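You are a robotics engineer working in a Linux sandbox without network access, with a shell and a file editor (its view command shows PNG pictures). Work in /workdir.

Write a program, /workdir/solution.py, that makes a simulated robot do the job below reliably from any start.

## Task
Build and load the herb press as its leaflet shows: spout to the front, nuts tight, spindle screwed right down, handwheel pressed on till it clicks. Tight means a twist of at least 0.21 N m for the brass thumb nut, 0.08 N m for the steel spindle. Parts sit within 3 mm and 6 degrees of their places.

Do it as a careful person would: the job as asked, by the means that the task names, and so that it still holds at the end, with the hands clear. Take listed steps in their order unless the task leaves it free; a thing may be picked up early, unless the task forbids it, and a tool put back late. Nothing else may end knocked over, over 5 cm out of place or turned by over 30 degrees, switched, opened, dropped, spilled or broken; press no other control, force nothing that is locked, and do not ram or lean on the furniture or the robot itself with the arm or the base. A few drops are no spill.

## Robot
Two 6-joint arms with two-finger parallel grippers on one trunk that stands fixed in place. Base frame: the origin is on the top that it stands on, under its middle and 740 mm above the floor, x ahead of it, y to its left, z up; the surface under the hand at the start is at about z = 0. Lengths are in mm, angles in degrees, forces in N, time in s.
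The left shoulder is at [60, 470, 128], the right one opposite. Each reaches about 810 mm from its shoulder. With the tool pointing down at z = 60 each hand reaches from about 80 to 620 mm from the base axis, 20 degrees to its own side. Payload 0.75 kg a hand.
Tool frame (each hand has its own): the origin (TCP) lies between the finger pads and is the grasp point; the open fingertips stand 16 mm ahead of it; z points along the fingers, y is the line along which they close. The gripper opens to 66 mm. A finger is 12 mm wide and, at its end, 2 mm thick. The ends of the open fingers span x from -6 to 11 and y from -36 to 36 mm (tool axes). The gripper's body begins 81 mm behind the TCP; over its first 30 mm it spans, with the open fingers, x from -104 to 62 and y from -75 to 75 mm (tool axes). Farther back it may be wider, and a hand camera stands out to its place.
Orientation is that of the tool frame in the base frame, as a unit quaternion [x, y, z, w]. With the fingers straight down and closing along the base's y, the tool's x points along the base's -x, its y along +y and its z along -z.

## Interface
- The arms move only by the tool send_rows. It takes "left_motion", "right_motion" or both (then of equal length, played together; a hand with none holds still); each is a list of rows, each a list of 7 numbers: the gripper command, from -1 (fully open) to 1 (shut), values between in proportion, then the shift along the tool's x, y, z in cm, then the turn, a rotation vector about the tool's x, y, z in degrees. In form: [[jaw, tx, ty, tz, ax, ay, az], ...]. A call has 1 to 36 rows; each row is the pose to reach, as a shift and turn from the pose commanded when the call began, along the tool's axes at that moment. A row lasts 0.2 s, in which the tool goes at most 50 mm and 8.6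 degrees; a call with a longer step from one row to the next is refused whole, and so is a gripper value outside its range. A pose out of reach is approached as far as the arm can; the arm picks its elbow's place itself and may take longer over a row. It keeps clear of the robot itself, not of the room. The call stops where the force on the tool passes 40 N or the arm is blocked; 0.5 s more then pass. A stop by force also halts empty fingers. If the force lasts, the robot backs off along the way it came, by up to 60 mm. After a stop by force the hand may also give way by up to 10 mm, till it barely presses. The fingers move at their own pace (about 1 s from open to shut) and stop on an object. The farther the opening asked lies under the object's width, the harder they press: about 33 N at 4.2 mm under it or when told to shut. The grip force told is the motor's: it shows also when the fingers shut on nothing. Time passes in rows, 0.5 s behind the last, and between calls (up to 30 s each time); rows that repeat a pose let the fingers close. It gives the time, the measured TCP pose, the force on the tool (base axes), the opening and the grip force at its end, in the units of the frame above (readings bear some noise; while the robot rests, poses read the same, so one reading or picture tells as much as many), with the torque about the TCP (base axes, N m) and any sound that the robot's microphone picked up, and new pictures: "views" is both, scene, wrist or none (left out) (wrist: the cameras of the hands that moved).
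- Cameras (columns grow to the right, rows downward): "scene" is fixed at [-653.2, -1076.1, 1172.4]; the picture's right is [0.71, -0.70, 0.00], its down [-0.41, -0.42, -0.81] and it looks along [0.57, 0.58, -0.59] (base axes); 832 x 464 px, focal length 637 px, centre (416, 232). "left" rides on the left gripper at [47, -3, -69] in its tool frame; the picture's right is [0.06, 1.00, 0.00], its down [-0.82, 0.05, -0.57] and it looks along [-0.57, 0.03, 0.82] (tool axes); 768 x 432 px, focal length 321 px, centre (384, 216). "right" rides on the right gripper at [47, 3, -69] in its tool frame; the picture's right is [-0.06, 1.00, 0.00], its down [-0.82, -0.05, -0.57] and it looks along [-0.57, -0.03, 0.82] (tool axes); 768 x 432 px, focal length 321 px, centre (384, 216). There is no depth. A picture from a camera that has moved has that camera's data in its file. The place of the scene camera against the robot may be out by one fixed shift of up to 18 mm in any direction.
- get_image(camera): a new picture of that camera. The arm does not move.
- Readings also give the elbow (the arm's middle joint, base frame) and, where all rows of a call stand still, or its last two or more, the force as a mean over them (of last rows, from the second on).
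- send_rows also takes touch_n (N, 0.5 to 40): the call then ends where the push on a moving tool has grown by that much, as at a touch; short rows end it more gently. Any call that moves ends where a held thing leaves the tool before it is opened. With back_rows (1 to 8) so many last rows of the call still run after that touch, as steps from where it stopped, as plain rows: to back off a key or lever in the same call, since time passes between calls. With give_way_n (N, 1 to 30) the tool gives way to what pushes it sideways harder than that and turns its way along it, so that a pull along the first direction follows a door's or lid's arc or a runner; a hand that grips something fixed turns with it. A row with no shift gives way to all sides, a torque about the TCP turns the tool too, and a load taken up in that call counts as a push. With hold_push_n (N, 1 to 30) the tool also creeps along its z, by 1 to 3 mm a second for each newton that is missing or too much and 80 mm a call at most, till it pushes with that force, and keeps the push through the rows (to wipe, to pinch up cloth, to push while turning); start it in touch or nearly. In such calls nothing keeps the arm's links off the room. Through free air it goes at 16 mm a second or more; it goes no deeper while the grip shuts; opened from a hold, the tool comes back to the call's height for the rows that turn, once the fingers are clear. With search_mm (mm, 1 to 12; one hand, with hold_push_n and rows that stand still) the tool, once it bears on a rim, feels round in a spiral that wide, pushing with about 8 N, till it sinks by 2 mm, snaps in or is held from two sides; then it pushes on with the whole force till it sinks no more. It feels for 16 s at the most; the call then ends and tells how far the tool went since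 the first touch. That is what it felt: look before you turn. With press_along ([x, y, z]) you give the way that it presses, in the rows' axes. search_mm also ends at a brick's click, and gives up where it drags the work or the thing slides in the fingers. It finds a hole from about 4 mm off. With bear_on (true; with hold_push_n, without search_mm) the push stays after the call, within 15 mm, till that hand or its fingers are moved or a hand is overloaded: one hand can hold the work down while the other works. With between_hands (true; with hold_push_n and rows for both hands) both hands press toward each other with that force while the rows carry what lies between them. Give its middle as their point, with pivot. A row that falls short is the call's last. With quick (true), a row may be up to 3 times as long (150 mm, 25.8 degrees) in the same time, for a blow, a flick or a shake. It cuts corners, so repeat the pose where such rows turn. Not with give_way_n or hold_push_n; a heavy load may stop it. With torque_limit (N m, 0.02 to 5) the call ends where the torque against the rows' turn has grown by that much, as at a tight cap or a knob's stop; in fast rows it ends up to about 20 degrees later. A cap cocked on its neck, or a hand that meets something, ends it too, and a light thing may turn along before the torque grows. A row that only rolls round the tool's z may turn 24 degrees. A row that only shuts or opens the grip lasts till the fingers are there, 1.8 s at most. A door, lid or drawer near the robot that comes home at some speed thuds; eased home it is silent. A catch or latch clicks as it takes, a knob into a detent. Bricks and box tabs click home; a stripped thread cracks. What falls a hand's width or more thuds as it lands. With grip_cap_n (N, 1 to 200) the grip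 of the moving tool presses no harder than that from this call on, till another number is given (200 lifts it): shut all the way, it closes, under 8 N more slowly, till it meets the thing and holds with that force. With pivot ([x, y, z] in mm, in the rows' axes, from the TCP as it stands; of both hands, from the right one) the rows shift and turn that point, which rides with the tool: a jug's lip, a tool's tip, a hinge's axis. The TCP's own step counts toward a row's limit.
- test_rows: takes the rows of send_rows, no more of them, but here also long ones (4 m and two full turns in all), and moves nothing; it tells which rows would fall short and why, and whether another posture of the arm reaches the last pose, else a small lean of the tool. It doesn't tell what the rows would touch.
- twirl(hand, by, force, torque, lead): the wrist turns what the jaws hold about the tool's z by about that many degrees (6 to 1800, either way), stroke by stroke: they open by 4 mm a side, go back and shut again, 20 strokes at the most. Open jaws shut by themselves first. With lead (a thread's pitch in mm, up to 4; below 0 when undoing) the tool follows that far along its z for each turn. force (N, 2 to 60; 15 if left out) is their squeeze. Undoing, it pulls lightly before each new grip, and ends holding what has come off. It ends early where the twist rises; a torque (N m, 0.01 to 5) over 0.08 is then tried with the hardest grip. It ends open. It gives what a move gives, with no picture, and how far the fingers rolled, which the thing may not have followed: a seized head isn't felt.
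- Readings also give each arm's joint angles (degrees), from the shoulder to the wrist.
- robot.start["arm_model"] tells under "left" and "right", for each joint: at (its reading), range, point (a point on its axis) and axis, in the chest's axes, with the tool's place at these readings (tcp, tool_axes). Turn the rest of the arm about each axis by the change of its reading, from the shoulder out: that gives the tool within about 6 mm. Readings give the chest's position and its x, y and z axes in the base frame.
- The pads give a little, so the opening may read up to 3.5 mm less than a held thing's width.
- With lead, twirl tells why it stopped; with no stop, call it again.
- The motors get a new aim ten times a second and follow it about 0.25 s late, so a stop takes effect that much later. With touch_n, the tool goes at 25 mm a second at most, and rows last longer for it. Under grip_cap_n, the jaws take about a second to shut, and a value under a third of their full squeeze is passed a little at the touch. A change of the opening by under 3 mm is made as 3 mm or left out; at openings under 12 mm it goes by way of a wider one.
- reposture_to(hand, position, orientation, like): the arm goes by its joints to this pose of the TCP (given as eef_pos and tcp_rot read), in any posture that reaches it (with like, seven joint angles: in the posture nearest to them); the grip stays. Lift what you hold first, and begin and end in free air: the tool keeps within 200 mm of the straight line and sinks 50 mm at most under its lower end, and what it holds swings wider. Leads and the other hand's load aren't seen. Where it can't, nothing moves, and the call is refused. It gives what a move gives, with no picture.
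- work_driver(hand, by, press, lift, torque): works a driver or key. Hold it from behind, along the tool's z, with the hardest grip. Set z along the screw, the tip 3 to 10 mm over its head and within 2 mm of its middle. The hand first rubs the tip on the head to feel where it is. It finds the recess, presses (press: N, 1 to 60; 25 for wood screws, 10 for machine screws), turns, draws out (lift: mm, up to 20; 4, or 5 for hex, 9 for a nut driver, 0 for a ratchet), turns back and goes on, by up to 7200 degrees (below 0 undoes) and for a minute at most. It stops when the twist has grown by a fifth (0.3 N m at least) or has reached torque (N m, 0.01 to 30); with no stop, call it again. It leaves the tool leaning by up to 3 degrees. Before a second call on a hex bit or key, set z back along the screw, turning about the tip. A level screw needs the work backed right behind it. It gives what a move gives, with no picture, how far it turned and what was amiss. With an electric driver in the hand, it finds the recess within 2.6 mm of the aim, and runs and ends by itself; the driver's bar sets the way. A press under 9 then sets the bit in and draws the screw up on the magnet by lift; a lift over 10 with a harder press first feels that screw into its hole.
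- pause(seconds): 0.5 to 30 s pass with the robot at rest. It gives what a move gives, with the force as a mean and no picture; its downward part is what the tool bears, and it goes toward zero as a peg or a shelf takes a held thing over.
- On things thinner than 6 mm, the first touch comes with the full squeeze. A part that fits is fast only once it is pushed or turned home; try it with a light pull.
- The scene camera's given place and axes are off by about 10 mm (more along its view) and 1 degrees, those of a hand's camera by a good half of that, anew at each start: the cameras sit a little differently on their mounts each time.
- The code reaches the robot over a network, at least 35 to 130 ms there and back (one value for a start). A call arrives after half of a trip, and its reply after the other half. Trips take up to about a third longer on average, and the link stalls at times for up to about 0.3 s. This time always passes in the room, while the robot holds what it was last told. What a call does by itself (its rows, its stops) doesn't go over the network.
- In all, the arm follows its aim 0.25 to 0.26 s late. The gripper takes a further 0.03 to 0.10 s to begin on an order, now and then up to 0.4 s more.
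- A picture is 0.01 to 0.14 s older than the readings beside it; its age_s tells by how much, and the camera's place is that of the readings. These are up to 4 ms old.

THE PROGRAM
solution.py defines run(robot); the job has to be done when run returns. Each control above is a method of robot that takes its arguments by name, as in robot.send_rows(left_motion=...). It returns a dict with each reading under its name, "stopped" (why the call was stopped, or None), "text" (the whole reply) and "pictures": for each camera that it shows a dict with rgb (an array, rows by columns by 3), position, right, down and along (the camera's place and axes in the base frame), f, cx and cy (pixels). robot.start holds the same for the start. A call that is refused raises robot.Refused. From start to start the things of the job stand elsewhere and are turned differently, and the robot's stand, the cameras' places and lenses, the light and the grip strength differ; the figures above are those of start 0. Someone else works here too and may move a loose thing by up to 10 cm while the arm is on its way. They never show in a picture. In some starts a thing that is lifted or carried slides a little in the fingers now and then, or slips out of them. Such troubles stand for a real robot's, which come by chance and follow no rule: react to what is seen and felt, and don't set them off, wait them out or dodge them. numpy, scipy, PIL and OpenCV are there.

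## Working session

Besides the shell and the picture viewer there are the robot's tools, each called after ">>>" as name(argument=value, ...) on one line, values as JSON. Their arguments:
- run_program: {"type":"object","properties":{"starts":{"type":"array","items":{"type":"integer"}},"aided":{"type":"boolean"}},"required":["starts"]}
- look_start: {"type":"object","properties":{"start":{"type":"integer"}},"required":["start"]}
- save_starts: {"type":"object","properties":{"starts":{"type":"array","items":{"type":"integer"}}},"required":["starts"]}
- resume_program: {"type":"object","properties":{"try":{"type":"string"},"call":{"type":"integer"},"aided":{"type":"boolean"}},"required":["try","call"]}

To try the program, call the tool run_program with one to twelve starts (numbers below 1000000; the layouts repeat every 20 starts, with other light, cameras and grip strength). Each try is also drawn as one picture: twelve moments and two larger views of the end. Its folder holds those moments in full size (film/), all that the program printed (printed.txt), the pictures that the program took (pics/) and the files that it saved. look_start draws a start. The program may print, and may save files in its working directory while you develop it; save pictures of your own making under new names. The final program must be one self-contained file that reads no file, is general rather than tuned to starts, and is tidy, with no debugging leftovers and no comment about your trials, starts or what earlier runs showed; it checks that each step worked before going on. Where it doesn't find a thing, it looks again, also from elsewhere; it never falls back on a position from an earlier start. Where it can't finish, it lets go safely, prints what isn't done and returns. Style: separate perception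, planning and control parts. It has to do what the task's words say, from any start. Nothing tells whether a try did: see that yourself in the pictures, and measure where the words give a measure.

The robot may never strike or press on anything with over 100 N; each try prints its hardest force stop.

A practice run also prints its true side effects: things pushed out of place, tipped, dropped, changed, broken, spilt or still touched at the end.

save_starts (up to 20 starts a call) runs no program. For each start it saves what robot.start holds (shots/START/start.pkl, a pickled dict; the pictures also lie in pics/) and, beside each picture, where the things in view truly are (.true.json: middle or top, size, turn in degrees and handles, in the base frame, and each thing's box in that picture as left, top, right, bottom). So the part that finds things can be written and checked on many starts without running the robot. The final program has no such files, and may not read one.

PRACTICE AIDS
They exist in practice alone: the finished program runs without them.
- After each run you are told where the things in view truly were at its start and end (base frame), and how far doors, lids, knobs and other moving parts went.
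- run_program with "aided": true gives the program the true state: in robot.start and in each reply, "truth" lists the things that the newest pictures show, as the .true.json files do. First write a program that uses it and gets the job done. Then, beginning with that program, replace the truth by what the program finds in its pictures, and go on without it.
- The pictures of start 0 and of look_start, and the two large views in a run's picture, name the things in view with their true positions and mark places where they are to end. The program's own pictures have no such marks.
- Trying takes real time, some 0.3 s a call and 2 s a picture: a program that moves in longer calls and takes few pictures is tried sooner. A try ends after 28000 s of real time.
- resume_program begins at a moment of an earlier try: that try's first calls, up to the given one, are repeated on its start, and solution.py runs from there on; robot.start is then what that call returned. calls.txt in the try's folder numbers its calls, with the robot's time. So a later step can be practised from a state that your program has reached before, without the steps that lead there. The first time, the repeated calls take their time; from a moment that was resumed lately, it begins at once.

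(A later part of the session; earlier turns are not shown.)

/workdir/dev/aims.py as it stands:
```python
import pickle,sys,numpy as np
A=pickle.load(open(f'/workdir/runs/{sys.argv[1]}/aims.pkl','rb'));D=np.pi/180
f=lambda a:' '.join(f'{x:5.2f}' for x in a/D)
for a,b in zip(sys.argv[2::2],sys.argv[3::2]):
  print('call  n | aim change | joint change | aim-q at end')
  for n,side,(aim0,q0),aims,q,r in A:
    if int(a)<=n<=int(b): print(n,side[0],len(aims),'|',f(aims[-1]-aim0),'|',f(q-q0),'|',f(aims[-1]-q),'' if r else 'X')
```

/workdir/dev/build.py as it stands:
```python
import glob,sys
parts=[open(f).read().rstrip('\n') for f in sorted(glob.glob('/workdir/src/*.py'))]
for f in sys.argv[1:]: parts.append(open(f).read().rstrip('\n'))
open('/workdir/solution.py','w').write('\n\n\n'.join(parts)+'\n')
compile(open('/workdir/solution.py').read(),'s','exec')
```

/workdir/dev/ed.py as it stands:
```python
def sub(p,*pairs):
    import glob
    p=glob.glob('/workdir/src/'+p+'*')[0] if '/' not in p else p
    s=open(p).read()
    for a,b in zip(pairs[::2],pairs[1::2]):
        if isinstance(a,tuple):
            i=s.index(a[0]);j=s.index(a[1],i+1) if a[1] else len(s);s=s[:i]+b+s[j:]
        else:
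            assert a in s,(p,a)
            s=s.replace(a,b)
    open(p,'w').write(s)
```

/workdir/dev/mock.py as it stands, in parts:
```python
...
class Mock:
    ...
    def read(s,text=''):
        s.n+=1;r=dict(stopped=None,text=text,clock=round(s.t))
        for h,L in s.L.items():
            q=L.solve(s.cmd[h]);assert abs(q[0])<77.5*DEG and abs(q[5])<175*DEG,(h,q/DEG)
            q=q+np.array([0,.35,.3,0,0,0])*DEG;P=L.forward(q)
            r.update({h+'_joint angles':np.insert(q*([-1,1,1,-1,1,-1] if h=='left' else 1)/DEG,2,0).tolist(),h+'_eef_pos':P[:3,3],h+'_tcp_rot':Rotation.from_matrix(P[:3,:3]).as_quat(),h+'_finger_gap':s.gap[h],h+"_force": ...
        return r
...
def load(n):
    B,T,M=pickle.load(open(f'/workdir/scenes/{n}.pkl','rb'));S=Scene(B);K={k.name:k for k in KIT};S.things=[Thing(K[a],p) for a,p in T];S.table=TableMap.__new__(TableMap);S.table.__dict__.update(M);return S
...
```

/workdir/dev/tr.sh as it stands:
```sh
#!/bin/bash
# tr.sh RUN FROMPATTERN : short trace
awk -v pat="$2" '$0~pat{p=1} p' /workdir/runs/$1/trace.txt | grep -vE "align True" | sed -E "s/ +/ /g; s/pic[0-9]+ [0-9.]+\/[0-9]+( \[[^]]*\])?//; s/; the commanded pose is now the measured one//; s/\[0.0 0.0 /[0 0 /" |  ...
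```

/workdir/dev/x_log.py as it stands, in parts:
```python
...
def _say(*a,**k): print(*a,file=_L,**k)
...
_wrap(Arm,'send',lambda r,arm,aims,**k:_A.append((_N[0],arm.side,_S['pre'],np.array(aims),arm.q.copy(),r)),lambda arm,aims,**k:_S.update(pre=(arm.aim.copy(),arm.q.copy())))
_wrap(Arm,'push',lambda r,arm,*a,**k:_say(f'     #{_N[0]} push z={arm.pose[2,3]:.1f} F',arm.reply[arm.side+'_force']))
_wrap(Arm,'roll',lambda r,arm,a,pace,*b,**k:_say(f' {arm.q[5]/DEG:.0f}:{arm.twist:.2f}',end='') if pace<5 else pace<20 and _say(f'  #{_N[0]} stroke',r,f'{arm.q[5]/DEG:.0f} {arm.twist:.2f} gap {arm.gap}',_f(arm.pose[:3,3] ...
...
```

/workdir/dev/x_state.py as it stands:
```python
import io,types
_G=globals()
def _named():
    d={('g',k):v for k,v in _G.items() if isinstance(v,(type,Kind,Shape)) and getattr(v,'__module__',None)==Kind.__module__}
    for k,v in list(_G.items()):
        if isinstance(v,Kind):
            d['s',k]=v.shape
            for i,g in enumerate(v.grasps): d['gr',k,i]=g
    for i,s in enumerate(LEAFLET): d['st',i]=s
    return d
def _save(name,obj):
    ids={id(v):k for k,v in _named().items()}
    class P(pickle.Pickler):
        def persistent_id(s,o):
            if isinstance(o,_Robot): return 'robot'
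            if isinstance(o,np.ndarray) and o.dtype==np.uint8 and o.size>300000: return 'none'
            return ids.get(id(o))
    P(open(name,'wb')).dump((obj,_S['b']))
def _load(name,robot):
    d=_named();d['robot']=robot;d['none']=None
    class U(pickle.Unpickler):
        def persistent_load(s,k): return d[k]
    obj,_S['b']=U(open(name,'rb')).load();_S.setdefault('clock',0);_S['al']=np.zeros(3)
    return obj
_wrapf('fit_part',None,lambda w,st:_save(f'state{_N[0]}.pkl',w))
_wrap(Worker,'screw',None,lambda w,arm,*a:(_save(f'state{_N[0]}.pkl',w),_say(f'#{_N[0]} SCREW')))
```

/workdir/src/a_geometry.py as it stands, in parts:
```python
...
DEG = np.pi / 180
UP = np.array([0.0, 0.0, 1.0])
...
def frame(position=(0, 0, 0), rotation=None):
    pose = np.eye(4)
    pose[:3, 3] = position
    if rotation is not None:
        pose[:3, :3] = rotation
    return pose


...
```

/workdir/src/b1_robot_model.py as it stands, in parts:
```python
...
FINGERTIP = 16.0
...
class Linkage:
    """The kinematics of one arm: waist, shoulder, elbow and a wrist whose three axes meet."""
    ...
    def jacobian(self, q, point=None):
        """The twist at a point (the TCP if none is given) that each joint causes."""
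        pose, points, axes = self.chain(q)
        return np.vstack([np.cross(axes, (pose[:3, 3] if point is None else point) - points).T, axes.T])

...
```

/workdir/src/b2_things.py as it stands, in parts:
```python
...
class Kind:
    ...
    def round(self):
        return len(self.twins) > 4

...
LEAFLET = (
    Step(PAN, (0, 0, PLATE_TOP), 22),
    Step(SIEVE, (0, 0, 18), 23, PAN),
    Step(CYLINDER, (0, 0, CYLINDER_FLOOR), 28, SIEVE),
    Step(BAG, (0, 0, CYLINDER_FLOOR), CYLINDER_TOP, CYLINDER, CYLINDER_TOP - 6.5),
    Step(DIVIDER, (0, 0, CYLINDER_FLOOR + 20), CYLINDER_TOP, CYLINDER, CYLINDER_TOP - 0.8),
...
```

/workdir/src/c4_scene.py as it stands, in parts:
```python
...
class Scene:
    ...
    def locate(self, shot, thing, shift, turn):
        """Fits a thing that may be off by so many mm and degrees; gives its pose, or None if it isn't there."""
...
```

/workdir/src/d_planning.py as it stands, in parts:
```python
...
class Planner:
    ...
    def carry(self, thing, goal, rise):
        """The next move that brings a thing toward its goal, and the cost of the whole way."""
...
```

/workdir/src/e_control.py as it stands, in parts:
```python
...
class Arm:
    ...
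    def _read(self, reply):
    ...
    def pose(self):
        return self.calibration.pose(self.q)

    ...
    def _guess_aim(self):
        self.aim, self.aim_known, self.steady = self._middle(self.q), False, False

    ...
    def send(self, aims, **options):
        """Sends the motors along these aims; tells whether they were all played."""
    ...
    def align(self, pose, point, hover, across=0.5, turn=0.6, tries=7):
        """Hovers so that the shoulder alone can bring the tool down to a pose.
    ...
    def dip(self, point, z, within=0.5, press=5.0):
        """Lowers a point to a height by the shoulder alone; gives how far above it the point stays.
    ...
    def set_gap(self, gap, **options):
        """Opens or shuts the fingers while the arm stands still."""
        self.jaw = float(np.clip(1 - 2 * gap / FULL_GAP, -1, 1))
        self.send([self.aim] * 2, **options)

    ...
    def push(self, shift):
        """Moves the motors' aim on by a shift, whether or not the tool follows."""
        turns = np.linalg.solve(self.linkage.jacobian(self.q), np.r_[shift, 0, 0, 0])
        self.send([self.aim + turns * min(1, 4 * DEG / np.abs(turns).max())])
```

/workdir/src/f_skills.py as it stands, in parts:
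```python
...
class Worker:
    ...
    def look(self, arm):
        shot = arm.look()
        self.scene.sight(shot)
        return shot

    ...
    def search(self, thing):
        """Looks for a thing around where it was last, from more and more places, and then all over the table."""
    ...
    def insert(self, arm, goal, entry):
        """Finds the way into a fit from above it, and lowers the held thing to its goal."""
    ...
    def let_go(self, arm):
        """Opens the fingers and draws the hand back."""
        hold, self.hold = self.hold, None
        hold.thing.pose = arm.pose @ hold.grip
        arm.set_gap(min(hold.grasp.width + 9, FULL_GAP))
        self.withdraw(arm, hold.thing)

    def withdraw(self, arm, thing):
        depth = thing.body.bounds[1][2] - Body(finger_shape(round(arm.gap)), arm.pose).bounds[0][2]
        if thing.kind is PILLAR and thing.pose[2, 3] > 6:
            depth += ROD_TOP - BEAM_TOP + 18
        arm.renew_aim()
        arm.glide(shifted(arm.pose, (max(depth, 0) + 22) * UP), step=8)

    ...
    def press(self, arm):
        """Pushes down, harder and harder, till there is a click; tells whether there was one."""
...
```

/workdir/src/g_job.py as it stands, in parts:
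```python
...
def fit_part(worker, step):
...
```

>>> resume_program(try="028_start1", call=758, aided=true)

```text
start 1: the program ran to its end; ended at 1284 s after 60 calls; force stops 0; side effects: press spindle is still touched; picture: runs/029_start1/film.png
truly, at the start (base frame, mm): drip pan middle [245.0, -232.0, 10.0], turned -160.0 degrees; brass sieve middle [306.0, 306.0, 27.0], turned -81.0 degrees; perforated cylinder middle [106.0, 23.0, 30.0], turned -101.0 degrees; herb bag middle [397.0, -267.0, 10.0], turned 109.0 degrees; white divider middle [318.0, 227.0, 25.0], turned -81.0 degrees; herb bag middle [368.0, -176.0, 10.0], turned -155.0 degrees; steel ram middle [468.0, -10.0, 15.0], turned 61.0 degrees; black pillar middle [441.0, 326.0, 59.0], turned -81.0 degrees; black pillar middle [450.0, 270.0, 59.0], turned -81.0 degrees; blue crossbeam middle [182.0, -58.0, 9.0], turned -10.0 degrees; brass thumb nut middle [370.0, 331.0, 18.0], turned 69.0 degrees; brass thumb nut middle [384.0, 274.0, 18.0], turned -81.0 degrees; steel spindle middle [400.0, 222.0, 47.0], turned -81.0 degrees; red handwheel middle [183.0, 135.0, 9.0], turned -26.0 degrees; green sprayer middle [280.0, -455.0, 46.0], turned -59.0 degrees; wooden parts board middle [374.0, 270.0, 20.0], turned -81.0 degrees
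truly, at the end (base frame, mm): drip pan middle [339.0, 0.0, 24.0], turned -91.0 degrees; brass sieve middle [349.0, 0.0, 23.0], turned 174.0 degrees; perforated cylinder middle [349.0, 0.0, 53.0], turned 95.0 degrees; steel ram middle [349.0, 1.0, 83.0], turned 62.0 degrees; black pillar middle [350.0, -72.0, 63.0], turned -96.0 degrees; blue crossbeam middle [349.0, 1.0, 121.0], turned -90.0 degrees; brass thumb nut middle [350.0, 72.0, 137.0], turned -164.0 degrees; brass thumb nut middle [350.0, -72.0, 137.0], turned 11.0 degrees; steel spindle middle [349.0, 1.0, 137.0], turned -96.0 degrees; red handwheel middle [183.0, 135.0, 9.0], turned -26.0 degrees; green sprayer middle [280.0, -455.0, 46.0], turned -59.0 degrees; green sprayer middle [230.0, -455.0, 46.0], turned 34.0 degrees; green sprayer middle [280.0, -505.0, 46.0], turned -28.0 degrees; green sprayer middle [230.0, -505.0, 46.0], turned 65.0 degrees; green sprayer middle [280.0, -555.0, 46.0], turned 3.0 degrees; green sprayer middle [230.0, -555.0, 46.0], turned 96.0 degrees
```

```bash
cd /workdir && dev/tr.sh 029_start1 . 700; cat runs/029_start1/printed.txt | tail -20 | cut -c1-600
```

```text
-81.61046896821468 -0.12418318974643906
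 -80:0.16 -78:0.40 -74:0.32 -70:0.16 -67:0.25 -64:0.35 -61:0.44 -57:0.38 -53:0.33 -50:0.26 -46:0.22 -42:0.25 -40:0.38 -36:0.34 -32:0.32 -28:0.25 -25:0.16 -22:0.29 -19:0.33 -15:0.33 -11:0.33 -8:0.26 -3:0.20 -0:0.22
 #29  locate spindle 0.55/181 [-0.5 -0.6 98.8][-0.0 -0.0 -60.0] err[0.5 -1.6 -0.7] true[-1 1 137] tilt 0
 #35 align False off [1.2 -1.6 0.0 -0.5 -0.1 -0.1] h1.1 [-59 40 40 -0 93 -160]
 #35 dip to 157.5 short 1.1 xy [1.1 -1.5] F [1.3, -3.4, 1.6]
 -158:0.24 -155:0.31 -152:0.39 -148:0.40 -145:0.43 -140:0.23 -137:0.28 -134:0.37 -129:0.19 -125:0.04 -122:0.04 -119:0.13 -116:0.23 -111:0.02
 #53  locate spindle 0.55/182 [-0.7 -0.3 99.0][-0.1 -0.0 -60.0] err[0.3 -1.4 -0.5] true[-1 1 137] tilt 0
 #58 align False off [0.9 -0.9 0.0 -0.3 -0.1 -0.1] h1.5 [-59 40 41 -0 93 -160]
 #59 dip to 157.7 short -5.9 xy [0.6 -0.4] F [-2.1, 4.0, -1.8]
[{'name': 'drip pan', 'centre': [339.0, 0.0, 24.0], 'size': [98.0, 119.0, 20.0], 'yaw': -91.0, 'tilt': 0, 'foot_top_z': [14.0, 34.0]}, {'name': 'brass sieve', 'centre': [349.0, 0.0, 23.0], 'size': [60.0, 60.0, 10.0], 'yaw': 174.0, 'tilt': 0, 'foot_top_z': [18.0, 28.0]}, {'name': 'perforated cylinder', 'centre': [349.0, 0.0, 53.0], 'size': [51.0, 51.0, 60.0], 'yaw': 95.0, 'tilt': 0, 'foot_top_z': [23.0, 83.0]}, {'name': 'steel ram', 'centre': [349.0, 1.0, 83.0], 'size': [45.0, 45.0, 30.0], 'yaw': 62.0, 'tilt': 0, 'foot_top_z': [69.0, 98.0]}, {'name': 'black pillar', 'centre': [350.0, -72.0, 63.0], 'size': [18.0, 18.0, 98.0], 'yaw': -96.0, 'tilt': 0, 'foot_top_z': [14.0, 112.0]}, {'name': 'blu
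end 60 1283.8 81 1
```

```bash
cd /workdir && cat > dev/x_t.py <<'E'
def _run(R):
    w=_load('/workdir/runs/028_start1/state_stop.pkl',R);_S['scene']=w.scene
    arm=w.busy;thing=w.hold.thing;pose=thing.pose.copy()
    arm._read(R.start);arm._guess_aim()
    w.let_go(arm);thing.pose=pose
    seen = w.scene.locate(w.look(arm), thing, (1.5, 1.5, 1.5), (1, 1, 1))
    w.scene.fitted.append(thing)
    fit_part(w,LEAFLET[-1])
    _say([t for t in _S['truth'] if 'wheel' in t['name'] or 'spindle' in t['name']])
    _save('state_end.pkl',w)
E
python3 dev/build.py dev/x_log.py dev/x_state.py dev/x_t.py; tail -2 runs/029_start1/calls.txt
```

```text
817 1282.6 s send_rows
818 1283.8 s send_rows
```

>>> resume_program(try="029_start1", call=818, aided=true)

```text
start 1: the program ran to its end; ended at 1349 s after 53 calls; force stops 0; side effects: none; picture: runs/030_start1/film.png
truly, at the start (base frame, mm): drip pan middle [245.0, -232.0, 10.0], turned -160.0 degrees; brass sieve middle [306.0, 306.0, 27.0], turned -81.0 degrees; perforated cylinder middle [106.0, 23.0, 30.0], turned -101.0 degrees; herb bag middle [397.0, -267.0, 10.0], turned 109.0 degrees; white divider middle [318.0, 227.0, 25.0], turned -81.0 degrees; herb bag middle [368.0, -176.0, 10.0], turned -155.0 degrees; steel ram middle [468.0, -10.0, 15.0], turned 61.0 degrees; black pillar middle [441.0, 326.0, 59.0], turned -81.0 degrees; black pillar middle [450.0, 270.0, 59.0], turned -81.0 degrees; blue crossbeam middle [182.0, -58.0, 9.0], turned -10.0 degrees; brass thumb nut middle [370.0, 331.0, 18.0], turned 69.0 degrees; brass thumb nut middle [384.0, 274.0, 18.0], turned -81.0 degrees; steel spindle middle [400.0, 222.0, 47.0], turned -81.0 degrees; red handwheel middle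 [183.0, 135.0, 9.0], turned -26.0 degrees; green sprayer middle [280.0, -455.0, 46.0], turned -59.0 degrees; wooden parts board middle [374.0, 270.0, 20.0], turned -81.0 degrees
truly, at the end (base frame, mm): drip pan middle [339.0, 0.0, 24.0], turned -91.0 degrees; brass sieve middle [349.0, 0.0, 23.0], turned 174.0 degrees; perforated cylinder middle [349.0, 0.0, 53.0], turned 95.0 degrees; steel ram middle [349.0, 1.0, 83.0], turned 62.0 degrees; black pillar middle [350.0, -72.0, 63.0], turned -96.0 degrees; black pillar middle [350.0, 72.0, 63.0], turned -112.0 degrees; blue crossbeam middle [349.0, 1.0, 121.0], turned -90.0 degrees; brass thumb nut middle [350.0, -72.0, 137.0], turned 11.0 degrees; steel spindle middle [349.0, 1.0, 137.0], turned -96.0 degrees; red handwheel middle [350.0, 0.0, 174.0], turned 4.0 degrees; green sprayer middle [280.0, -455.0, 46.0], turned -59.0 degrees; green sprayer middle [230.0, -455.0, 46.0], turned 34.0 degrees; green sprayer middle [280.0, -505.0, 46.0], turned -28.0 degrees; green sprayer middle [230.0, -505.0, 46.0], turned 65.0 degrees; green sprayer middle [280.0, -555.0, 46.0], turned 3.0 degrees; green sprayer middle [230.0, -555.0, 46.0], turned 96.0 degrees
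```

```bash
cd /workdir && dev/tr.sh 030_start1 . 500
```

```text
 #4  locate spindle 0.56/182 [0.6 0.9 99.3][-0.8 -1.2 -60.0] err[1.1 -0.8 -0.2] true[-1 1 137] tilt 0
==== #4 t=1287.9 handwheel
#4 t=1287.9 PICK handwheel left 8 True [-166.3 134.6 0.0][0 0 0.0]
 #8  locate handwheel 0.55/274 [-166.1 134.8 1.2][0.0 -0.0 0.0] err[0.9 -0.3 1.2] true[-167 135 9] tilt 0
 #15  locate handwheel 0.52/258 [-166.1 135.1 1.1][-0.0 -0.1 -0.0] err[0.9 0.1 1.1] true[-167 135 9] tilt 0
 #20 dip to 10.6 short -1.9 xy [-0.0 1.1] F [0.0, 1.3, 0.7]
 #21 gripped gap 53.8 [-1.4 0.0 -1.7 0.0 -0.4 0.0]
 #23  hold True 0.50/242 0.51/242 [-1.1 0.0 -1.2 0.1 0.2 -0.1] [-165.0 134.2 28.3][-0.3 -0.7 -90.3] err[0.9 0.1 0.3] true[-166 134 37] tilt 0
 #25  hold True 0.47/242 0.45/253 [-1.2 0.0 -0.9 0.0 -0.0 -0.0] [2.7 0.1 225.8][-1.7 2.7 -60.0] err[-0.6 -0.4 0.8] true[3 1 234] tilt 4
 #27  slid? False 0.47/242 0.43/265 err[-0.4 0.1 0.4] true[0 0 181] tilt 1
 #35 dip to 174.0 short -1.4 xy [0.0 -0.6] F [-2.1, 2.2, 0.9]
 #36 push z=192.9 F [-0.5, 1.2, 6.3]
 #37 push z=186.5 F [0.2, 1.1, 4.3]
 #38 push z=185.9 F [-0.9, -0.3, 9.2]
 #39 push z=185.8 F [-0.5, 1.5, 10.1]
 #40 push z=185.6 F [-1.8, 2.1, 11.9]
 #41 push z=185.5 F [-1.9, 3.4, 13.5]
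 #42 push z=185.1 F [-1.2, 4.0, 14.1]
 #43 push z=185.1 F [-1.8, 4.4, 15.4]
 #44 push z=185.1 F [-3.0, 3.5, 16.2]
 #45 push z=185.1 F [-1.1, 2.2, 16.8]
 #46 push z=185.1 F [-1.8, 4.7, 17.8]
 #47 push z=184.9 F [-2.3, 4.2, 21.6]
 #48 push z=184.8 F [-2.8, 4.2, 22.8]
 #49 push z=184.6 F [-3.4, 6.7, 24.5]
 #50 send_rows {} left hand out of reach, approached as far as the arm can: row 1 (row 1: the arm can't take that pose from this posture; short by 0.0 mm and 4.0 degrees) | stops so far: 1, the hardest at 50 N
 #53  locate handwheel 0.47/274 [-0.7 0.0 165.2][-2.6 3.7 -60.0] err[-1.1 0.6 0.2] true[0 0 174] tilt 0
[{'name': 'steel spindle', 'centre': [349.0, 1.0, 137.0], 'size': [26.0, 26.0, 75.0], 'yaw': -96.0, 'tilt': 0, 'foot_top_z': [99.0, 174.0]}, {'name': 'red handwheel', 'centre': [350.0, 0.0, 174.0], 'size': [55.0, 55.0, 18.0], 'yaw': 4.0, 'tilt': 0, 'foot_top_z': [165.0, 183.0]}]
end 53 1349.0 72 2
```

View /workdir/runs/030_start1/film.png

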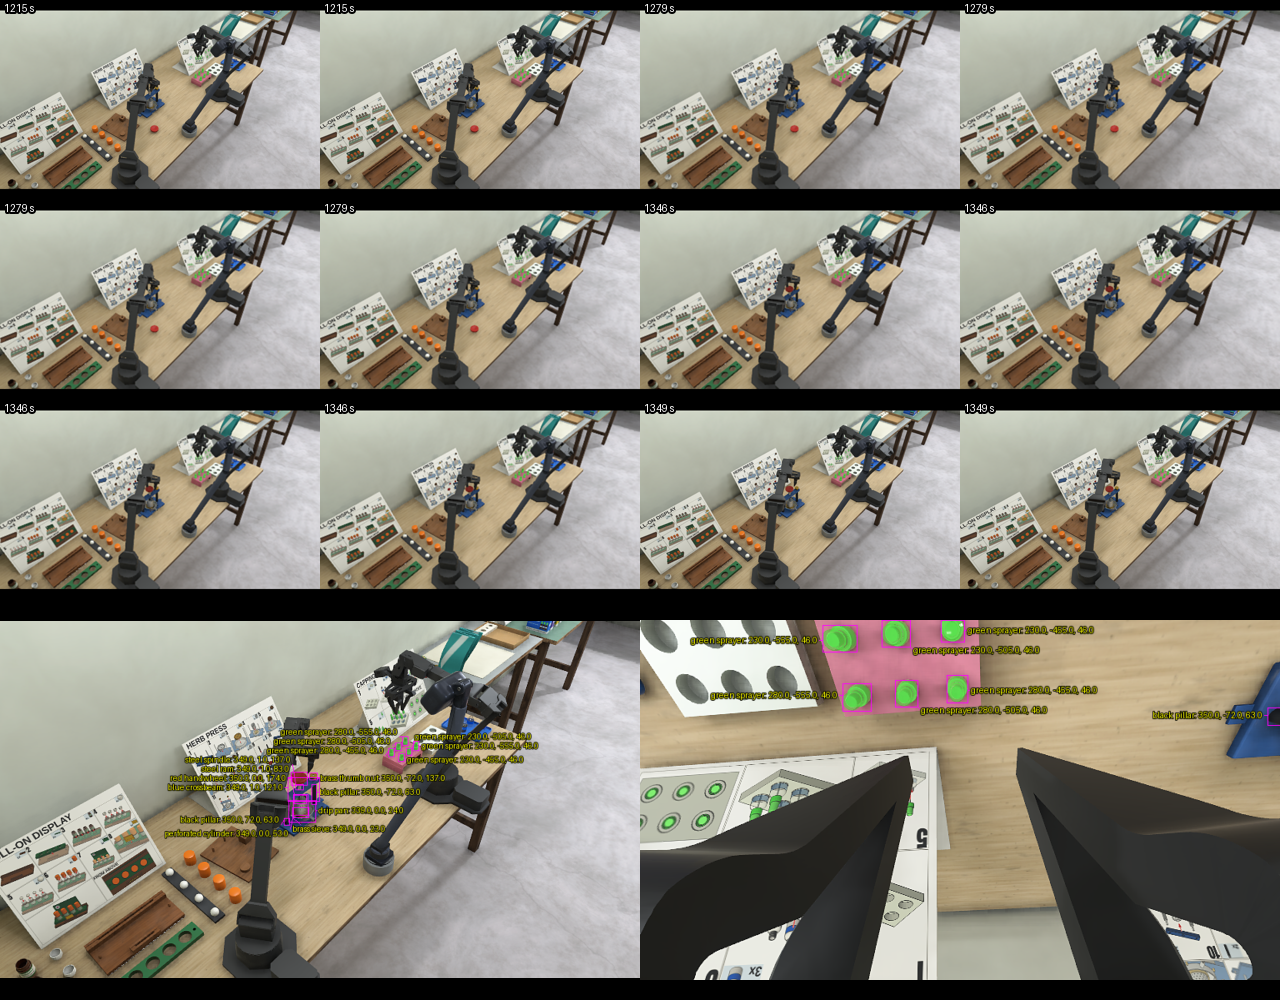

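```bash
cd /workdir && python3 dev/aims.py 030_start1 33 50; cat > /tmp/k.py <<'E'
import pickle,sys,numpy as np,re
sys.path.insert(0,'/workdir')
exec(open('/workdir/src/a_geometry.py').read());exec(open('/workdir/src/b1_robot_model.py').read())
A={a[0]:a for a in pickle.load(open('/workdir/runs/030_start1/aims.pkl','rb'))}
L=Linkage([60,470,128])
for l in open('/workdir/runs/030_start1/trace.txt'):
    m=re.search(r'#(\d+) push.*F (\[.*\])',l)
    if m:
        n=int(m[1]);F=np.array(eval(m[2]));a=A[n];q=a[4];d=(a[3][-1]-q)/DEG
        tau=L.jacobian(q)[:3].T@(-F)/1000
        print(n,np.round(q/DEG,1),np.round(d,2),np.round(tau,2))
E
python3 /tmp/k.py
```

```text
call  n | aim change | joint change | aim-q at end
33 l 1 |  0.00 -1.05  0.00  0.00  0.00  0.00 | -0.01 -0.02 -0.12  0.00  0.10 -0.08 |  0.03 -2.24 -0.22 -0.20 -0.10  0.12 
34 l 7 | -0.00  1.02 -0.01 -0.11  0.02 -0.00 | -0.01 -0.06 -0.23 -0.08  0.16 -0.01 |  0.04 -1.16 -0.01 -0.24 -0.25  0.13 
35 l 3 |  0.00  1.16  0.00  0.00  0.00  0.00 |  0.00  0.32  0.49 -0.17 -0.46 -0.00 |  0.04 -0.31 -0.50 -0.07  0.22  0.13 
36 l 1 |  0.00 -0.17  0.78 -0.00 -0.61  0.00 | -0.00  0.01  0.00  0.00 -0.00  0.00 |  0.04 -0.49  0.28 -0.07 -0.40  0.13 
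37 l 1 |  0.00 -0.17  0.78 -0.00 -0.61  0.00 | -0.01  0.09  1.04  0.05 -0.71 -0.00 |  0.05 -0.74  0.01 -0.12 -0.30  0.14 
38 l 1 |  0.00 -0.14  0.74 -0.00 -0.59  0.00 |  0.01 -0.25  0.59  0.03 -0.49 -0.02 |  0.04 -0.63  0.17 -0.15 -0.40  0.16 
39 l 1 |  0.00 -0.14  0.72 -0.00 -0.59  0.00 |  0.02 -0.30  0.59 -0.03 -0.50  0.00 |  0.02 -0.46  0.30 -0.12 -0.49  0.16 
40 l 1 |  0.00 -0.13  0.71 -0.00 -0.58  0.00 | -0.01 -0.41  0.78  0.00 -0.70 -0.00 |  0.03 -0.18  0.23 -0.12 -0.37  0.16 
41 l 1 |  0.00 -0.12  0.70 -0.00 -0.58  0.00 | -0.00 -0.39  0.74  0.01 -0.69 -0.07 |  0.03  0.09  0.19 -0.13 -0.25  0.24 
42 l 1 |  0.00 -0.12  0.68 -0.00 -0.57  0.00 |  0.02 -0.29  0.59 -0.02 -0.49  0.00 |  0.02  0.26  0.28 -0.12 -0.33  0.24 
43 l 1 |  0.00 -0.11  0.67 -0.00 -0.56  0.00 | -0.00 -0.27  0.49  0.02 -0.45  0.02 |  0.02  0.42  0.46 -0.14 -0.45  0.23 
44 l 1 |  0.00 -0.11  0.67 -0.00 -0.56  0.00 |  0.00 -0.23  0.43 -0.01 -0.43  0.00 |  0.01  0.55  0.69 -0.13 -0.58  0.23 
45 l 1 |  0.00 -0.10  0.66 -0.00 -0.56  0.00 | -0.01 -0.49  0.89  0.02 -0.81  0.00 |  0.02  0.93  0.46 -0.14 -0.32  0.23 
46 l 1 |  0.00 -0.09  0.64 -0.00 -0.55  0.00 |  0.00 -0.22  0.41  0.00 -0.39  0.00 |  0.02  1.06  0.70 -0.15 -0.49  0.24 
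47 l 1 |  0.00 -0.09  0.64 -0.00 -0.55  0.00 | -0.00 -0.42  0.79 -0.00 -0.76  0.01 |  0.02  1.39  0.54 -0.14 -0.28  0.22 
48 l 1 |  0.00 -0.08  0.63 -0.00 -0.54  0.00 |  0.01 -0.20  0.40 -0.01 -0.39 -0.02 |  0.01  1.51  0.77 -0.13 -0.43  0.25 
49 l 1 |  0.00 -0.08  0.62 -0.00 -0.54  0.00 | -0.00 -0.19  0.38  0.00 -0.39  0.00 |  0.02  1.62  1.01 -0.13 -0.58  0.25 
50 l 2 |  0.00  0.00  0.00  0.00  0.00  0.00 | -0.00 -0.09  0.03 -0.03 -0.06 -0.00 |  0.02  1.71  0.98 -0.11 -0.52  0.26 X
36 [-59.1  36.4  42.9  -0.4  90.   -0.7] [ 0.04 -0.49  0.28 -0.07 -0.4   0.13] [-0.1   3.6   1.91 -0.03 -0.02  0.  ]
37 [-59.2  36.4  44.   -0.3  89.3  -0.7] [ 0.05 -0.74  0.01 -0.12 -0.3   0.14] [-0.41  2.45  1.3  -0.14 -0.01 -0.  ]
38 [-59.1  36.2  44.6  -0.3  88.8  -0.7] [ 0.04 -0.63  0.17 -0.15 -0.4   0.16] [0.52 5.14 3.03 0.19 0.29 0.  ]
39 [-59.1  35.9  45.2  -0.3  88.3  -0.7] [ 0.02 -0.46  0.3  -0.12 -0.49  0.16] [-0.19  5.72  3.14 -0.06  0.07 -0.  ]
40 [-59.1  35.5  45.9  -0.3  87.6  -0.7] [ 0.03 -0.18  0.23 -0.12 -0.37  0.16] [ 0.26  6.79  3.57  0.11 -0.08  0.  ]
41 [-59.1  35.1  46.7  -0.3  86.9  -0.8] [ 0.03  0.09  0.19 -0.13 -0.25  0.24] [-0.06  7.75  3.94 -0.01 -0.23 -0.  ]
42 [-59.1  34.8  47.3  -0.3  86.4  -0.8] [ 0.02  0.26  0.28 -0.12 -0.33  0.24] [-0.57  8.09  4.13 -0.19 -0.23  0.  ]
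43 [-59.1  34.5  47.8  -0.3  85.9  -0.8] [ 0.02  0.42  0.46 -0.14 -0.45  0.23] [-0.39  8.85  4.48 -0.12 -0.29 -0.  ]
44 [-59.1  34.3  48.2  -0.3  85.5  -0.8] [ 0.01  0.55  0.69 -0.13 -0.58  0.23] [ 0.44  9.29  4.78  0.17 -0.21  0.  ]
45 [-59.1  33.8  49.1  -0.3  84.7  -0.8] [ 0.02  0.93  0.46 -0.14 -0.32  0.23] [-0.1   9.5   5.34 -0.02  0.24  0.  ]
46 [-59.1  33.6  49.5  -0.3  84.3  -0.8] [ 0.02  1.06  0.7  -0.15 -0.49  0.24] [-0.48 10.2   5.29 -0.15 -0.19  0.  ]
47 [-59.1  33.2  50.3  -0.3  83.6  -0.8] [ 0.02  1.39  0.54 -0.14 -0.28  0.22] [-1.000e-01  1.231e+01  6.640e+00 -1.000e-02  4.000e-02 -0.000e+00]
48 [-59.1  33.   50.7  -0.3  83.2  -0.8] [ 0.01  1.51  0.77 -0.13 -0.43  0.25] [ 0.14 12.99  7.02  0.07  0.06 -0.  ]
49 [-59.1  32.8  51.1  -0.3  82.8  -0.8] [ 0.02  1.62  1.01 -0.13 -0.58  0.25] [-0.28 14.08  7.23 -0.08 -0.32  0.  ]
```

```bash
cd /workdir && python3 - <<'E'
import sys; sys.path.insert(0,'dev')
from ed import sub
sub('e_',
("    def push(self, shift):",None),
'''    def push(self, force):
        """Winds the motors' aim on so that the tool, which bears on something, presses down by so much harder."""
        self.send([self.aim - force * self.linkage.jacobian(self.q)[2] / self.STIFFNESS] * 2)
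''',
"    SHAKE = np","    STIFFNESS = np.array([5, 5, 6.5, 1, 1, 0.22]) * 1000 / DEG\n    SHAKE = np")
sub('f_',
("    def press(self, arm):",None),
'''    def press(self, arm, thing):
        """Pushes on a thing's top with shut fingers, harder and harder; tells whether there was a click."""
        axes = arm.pose[:3, :3]
        tip = np.array([3.4 - 4 * np.sign(axes[2, 0]), 0, FINGERTIP])
        top = carry(thing.pose, thing.kind.height * UP)
        tool = frame(top - axes @ tip, axes)
        arm.set_gap(0)
        arm.align(tool, tip, 8, across=1.0, turn=1.5)
        arm.dip(tip, top[2] - 2, press=3)
        touching, clicked = arm.aim, "click" in arm.heard
        for _ in range(14):
            if clicked or arm.thrust > 35 or arm.reply["stopped"]:
                break
            arm.push(np.clip((38 - arm.thrust) / 4, 1.5, 5))
            clicked = "click" in arm.heard
        arm.send([touching])
        self.withdraw(arm, thing)
        return clicked
''')
E
cat > dev/x_t.py <<'E'
def _run(R):
    w=_load('/workdir/runs/030_start1/state_end.pkl',R);_S['scene']=w.scene
    arm=w.busy;thing=w.scene.fitted[-1];thing.pose=frame(thing.pose[:3,3])
    _say(w.press(arm,thing))
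    seen = w.scene.locate(w.look(arm), thing, (1.5, 1.5, 1.5), (1, 1, 1))
    _say([t for t in _S['truth'] if 'wheel' in t['name'] or 'spindle' in t['name']])
E
sed -i "s/push z={arm.pose\[2,3\]:.1f} F'/push',_ps(arm.pose),'F'/" dev/x_log.py
python3 dev/build.py dev/x_log.py dev/x_state.py dev/x_t.py; tail -2 runs/030_start1/calls.txt; ls runs/030_start1/pics
```

```text
870 1349.0 s send_rows
871 1349.1 s get_image
886_left.json
886_left.png
890_left.json
890_left.png
897_left.json
897_left.png
905_left.json
905_left.png
907_left.json
907_left.png
909_left.json
909_left.png
936_left.json
936_left.png
```

>>> resume_program(try="030_start1", call=871, aided=true)

```text
start 1: the program ran to its end; ended at 1371 s after 21 calls; force stops 1, the hardest at 41 N; side effects: none; picture: runs/031_start1/film.png
truly, at the start (base frame, mm): drip pan middle [245.0, -232.0, 10.0], turned -160.0 degrees; brass sieve middle [306.0, 306.0, 27.0], turned -81.0 degrees; perforated cylinder middle [106.0, 23.0, 30.0], turned -101.0 degrees; herb bag middle [397.0, -267.0, 10.0], turned 109.0 degrees; white divider middle [318.0, 227.0, 25.0], turned -81.0 degrees; herb bag middle [368.0, -176.0, 10.0], turned -155.0 degrees; steel ram middle [468.0, -10.0, 15.0], turned 61.0 degrees; black pillar middle [441.0, 326.0, 59.0], turned -81.0 degrees; black pillar middle [450.0, 270.0, 59.0], turned -81.0 degrees; blue crossbeam middle [182.0, -58.0, 9.0], turned -10.0 degrees; brass thumb nut middle [370.0, 331.0, 18.0], turned 69.0 degrees; brass thumb nut middle [384.0, 274.0, 18.0], turned -81.0 degrees; steel spindle middle [400.0, 222.0, 47.0], turned -81.0 degrees; red handwheel middle [183.0, 135.0, 9.0], turned -26.0 degrees; green sprayer middle [280.0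, -455.0, 46.0], turned -59.0 degrees; wooden parts board middle [374.0, 270.0, 20.0], turned -81.0 degrees
truly, at the end (base frame, mm): drip pan middle [339.0, 0.0, 24.0], turned -91.0 degrees; brass sieve middle [349.0, 0.0, 23.0], turned 174.0 degrees; perforated cylinder middle [349.0, 0.0, 53.0], turned 95.0 degrees; steel ram middle [349.0, 1.0, 83.0], turned 62.0 degrees; black pillar middle [350.0, -72.0, 63.0], turned -96.0 degrees; black pillar middle [350.0, 72.0, 63.0], turned -112.0 degrees; blue crossbeam middle [349.0, 1.0, 121.0], turned -90.0 degrees; brass thumb nut middle [350.0, -72.0, 137.0], turned 11.0 degrees; steel spindle middle [349.0, 1.0, 137.0], turned -96.0 degrees; red handwheel middle [349.0, 1.0, 173.0], turned 5.0 degrees; green sprayer middle [280.0, -455.0, 46.0], turned -59.0 degrees; green sprayer middle [230.0, -455.0, 46.0], turned 34.0 degrees; green sprayer middle [280.0, -505.0, 46.0], turned -28.0 degrees; green sprayer middle [230.0, -505.0, 46.0], turned 65.0 degrees; green sprayer middle [280.0, -555.0, 46.0], turned 3.0 degrees; green sprayer middle [230.0, -555.0, 46.0], turned 96.0 degrees
```

```bash
cd /workdir && dev/tr.sh 031_start1 . 500;python3 dev/aims.py 031_start1 8 21; cat runs/031_start1/printed.txt | tail; ls runs/031_start1/pics
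```

```text
 #6 dip to 181.2 short 1.5 xy [-0.5 -0.2] F [-0.5, 0.0, 5.8]
 #7 push [1.0 -3.9 199.6][5.2 -9.6 120.0] F [1.3, -0.4, 14.0]
 #8 push [1.0 -3.7 199.4][5.2 -9.6 120.0] F [1.6, -1.8, 16.1]
 #9 push [0.5 -3.4 199.1][5.1 -9.5 120.0] F [0.1, -0.5, 18.2]
 #10 send_rows {} heard: snap | stops so far: 1, the hardest at 50 N
 #10 push [0.6 -3.7 198.5][5.0 -9.3 120.0] F [1.9, -3.8, 23.5]
 #11 push [0.6 -3.7 198.5][5.0 -9.4 120.0] F [3.6, -4.2, 30.2]
 #12 push [0.6 -3.7 198.4][5.0 -9.4 120.0] F [0.4, -2.0, 25.3]
 #13 push [0.6 -3.7 198.5][5.0 -9.4 120.0] F [2.9, -4.1, 33.1]
 #14 push [0.6 -3.7 198.4][5.0 -9.2 120.0] F [1.2, -1.8, 29.4]
 #15 push [0.6 -3.7 198.4][4.9 -9.2 120.0] F [2.1, -3.7, 27.1]
 #16 push [0.7 -3.8 198.3][4.8 -9.0 120.0] F [0.2, -0.9, 29.0]
 #17 send_rows {} STOP stops so far: 2, the hardest at 50 N | stopped in row 2 (left hand): the force on the tool passed its limit at 41 N (the readings are from after the stop)
 #17 push [1.8 -3.3 199.0][4.9 -9.2 120.1] F [2.2, -2.9, 1.3]
False
 #21  locate handwheel 0.49/229 [-1.2 0.4 165.3][-3.0 4.1 0.1] err[-0.7 0.0 1.2] true[-1 1 173] tilt 0
[{'name': 'steel spindle', 'centre': [349.0, 1.0, 137.0], 'size': [26.0, 26.0, 75.0], 'yaw': -96.0, 'tilt': 0, 'foot_top_z': [99.0, 174.0]}, {'name': 'red handwheel', 'centre': [349.0, 1.0, 173.0], 'size': [55.0, 55.0, 18.0], 'yaw': 5.0, 'tilt': 0, 'foot_top_z': [164.0, 182.0]}]
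end 21 1370.9 27 1
call  n | aim change | joint change | aim-q at end
8 l 2 |  0.00  0.56  0.26  0.01  0.24  0.00 |  0.01  0.03 -0.04 -0.01  0.10  0.00 |  0.02  1.17 -0.11  0.02  0.60  0.02 
9 l 2 |  0.00  0.56  0.26  0.01  0.23 -0.00 | -0.02 -0.04  0.11 -0.02  0.04 -0.01 |  0.04  1.77  0.04  0.05  0.80  0.02 
10 l 2 |  0.00  0.55  0.26  0.01  0.23  0.00 | -0.01  0.22 -0.29  0.03  0.21 -0.01 |  0.06  2.10  0.59  0.04  0.82  0.04 
11 l 2 |  0.00  0.41  0.19  0.01  0.17  0.00 |  0.01  0.01  0.01 -0.02 -0.01 -0.00 |  0.05  2.50  0.78  0.07  0.99  0.04 
12 l 2 |  0.00  0.22  0.10  0.00  0.09  0.00 |  0.00 -0.03  0.05 -0.00 -0.03  0.00 |  0.05  2.75  0.83  0.07  1.12  0.04 
13 l 2 |  0.00  0.36  0.17  0.01  0.15  0.00 | -0.00  0.03 -0.05  0.00  0.03 -0.00 |  0.05  3.07  1.05  0.08  1.23  0.04 
14 l 2 |  0.00  0.17  0.08  0.00  0.07  0.00 | -0.00  0.14 -0.25  0.01  0.23 -0.00 |  0.05  3.10  1.38  0.07  1.07  0.04 
15 l 2 |  0.00  0.24  0.11  0.01  0.10  0.00 | -0.00  0.08 -0.15  0.01  0.16 -0.00 |  0.06  3.26  1.64  0.07  1.00  0.04 
16 l 2 |  0.00  0.31  0.14  0.01  0.12  0.00 |  0.00  0.25 -0.44  0.00  0.36  0.00 |  0.05  3.32  2.23  0.08  0.77  0.04 
17 l 2 |  0.00  0.25  0.12  0.01  0.10  0.00 |  0.12 -0.12  0.09 -0.00 -0.14  0.03 | -0.07  3.69  2.25  0.08  1.01  0.01 X
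18 l 1 | -0.12  0.75  0.59  0.07 -0.62 -0.04 | -0.03  0.05 -0.05  0.07 -0.02 -0.01 | -0.04 -0.55  0.34 -0.07 -0.69  0.02 
20 l 4 |  0.00  2.46 -9.81  0.00  7.13 -0.01 |  0.01  2.17 -8.42 -0.12  6.31 -0.07 | -0.04 -0.31 -0.97  0.02  0.13  0.10 
937_left.json
937_left.png
959_left.json
959_left.png
```

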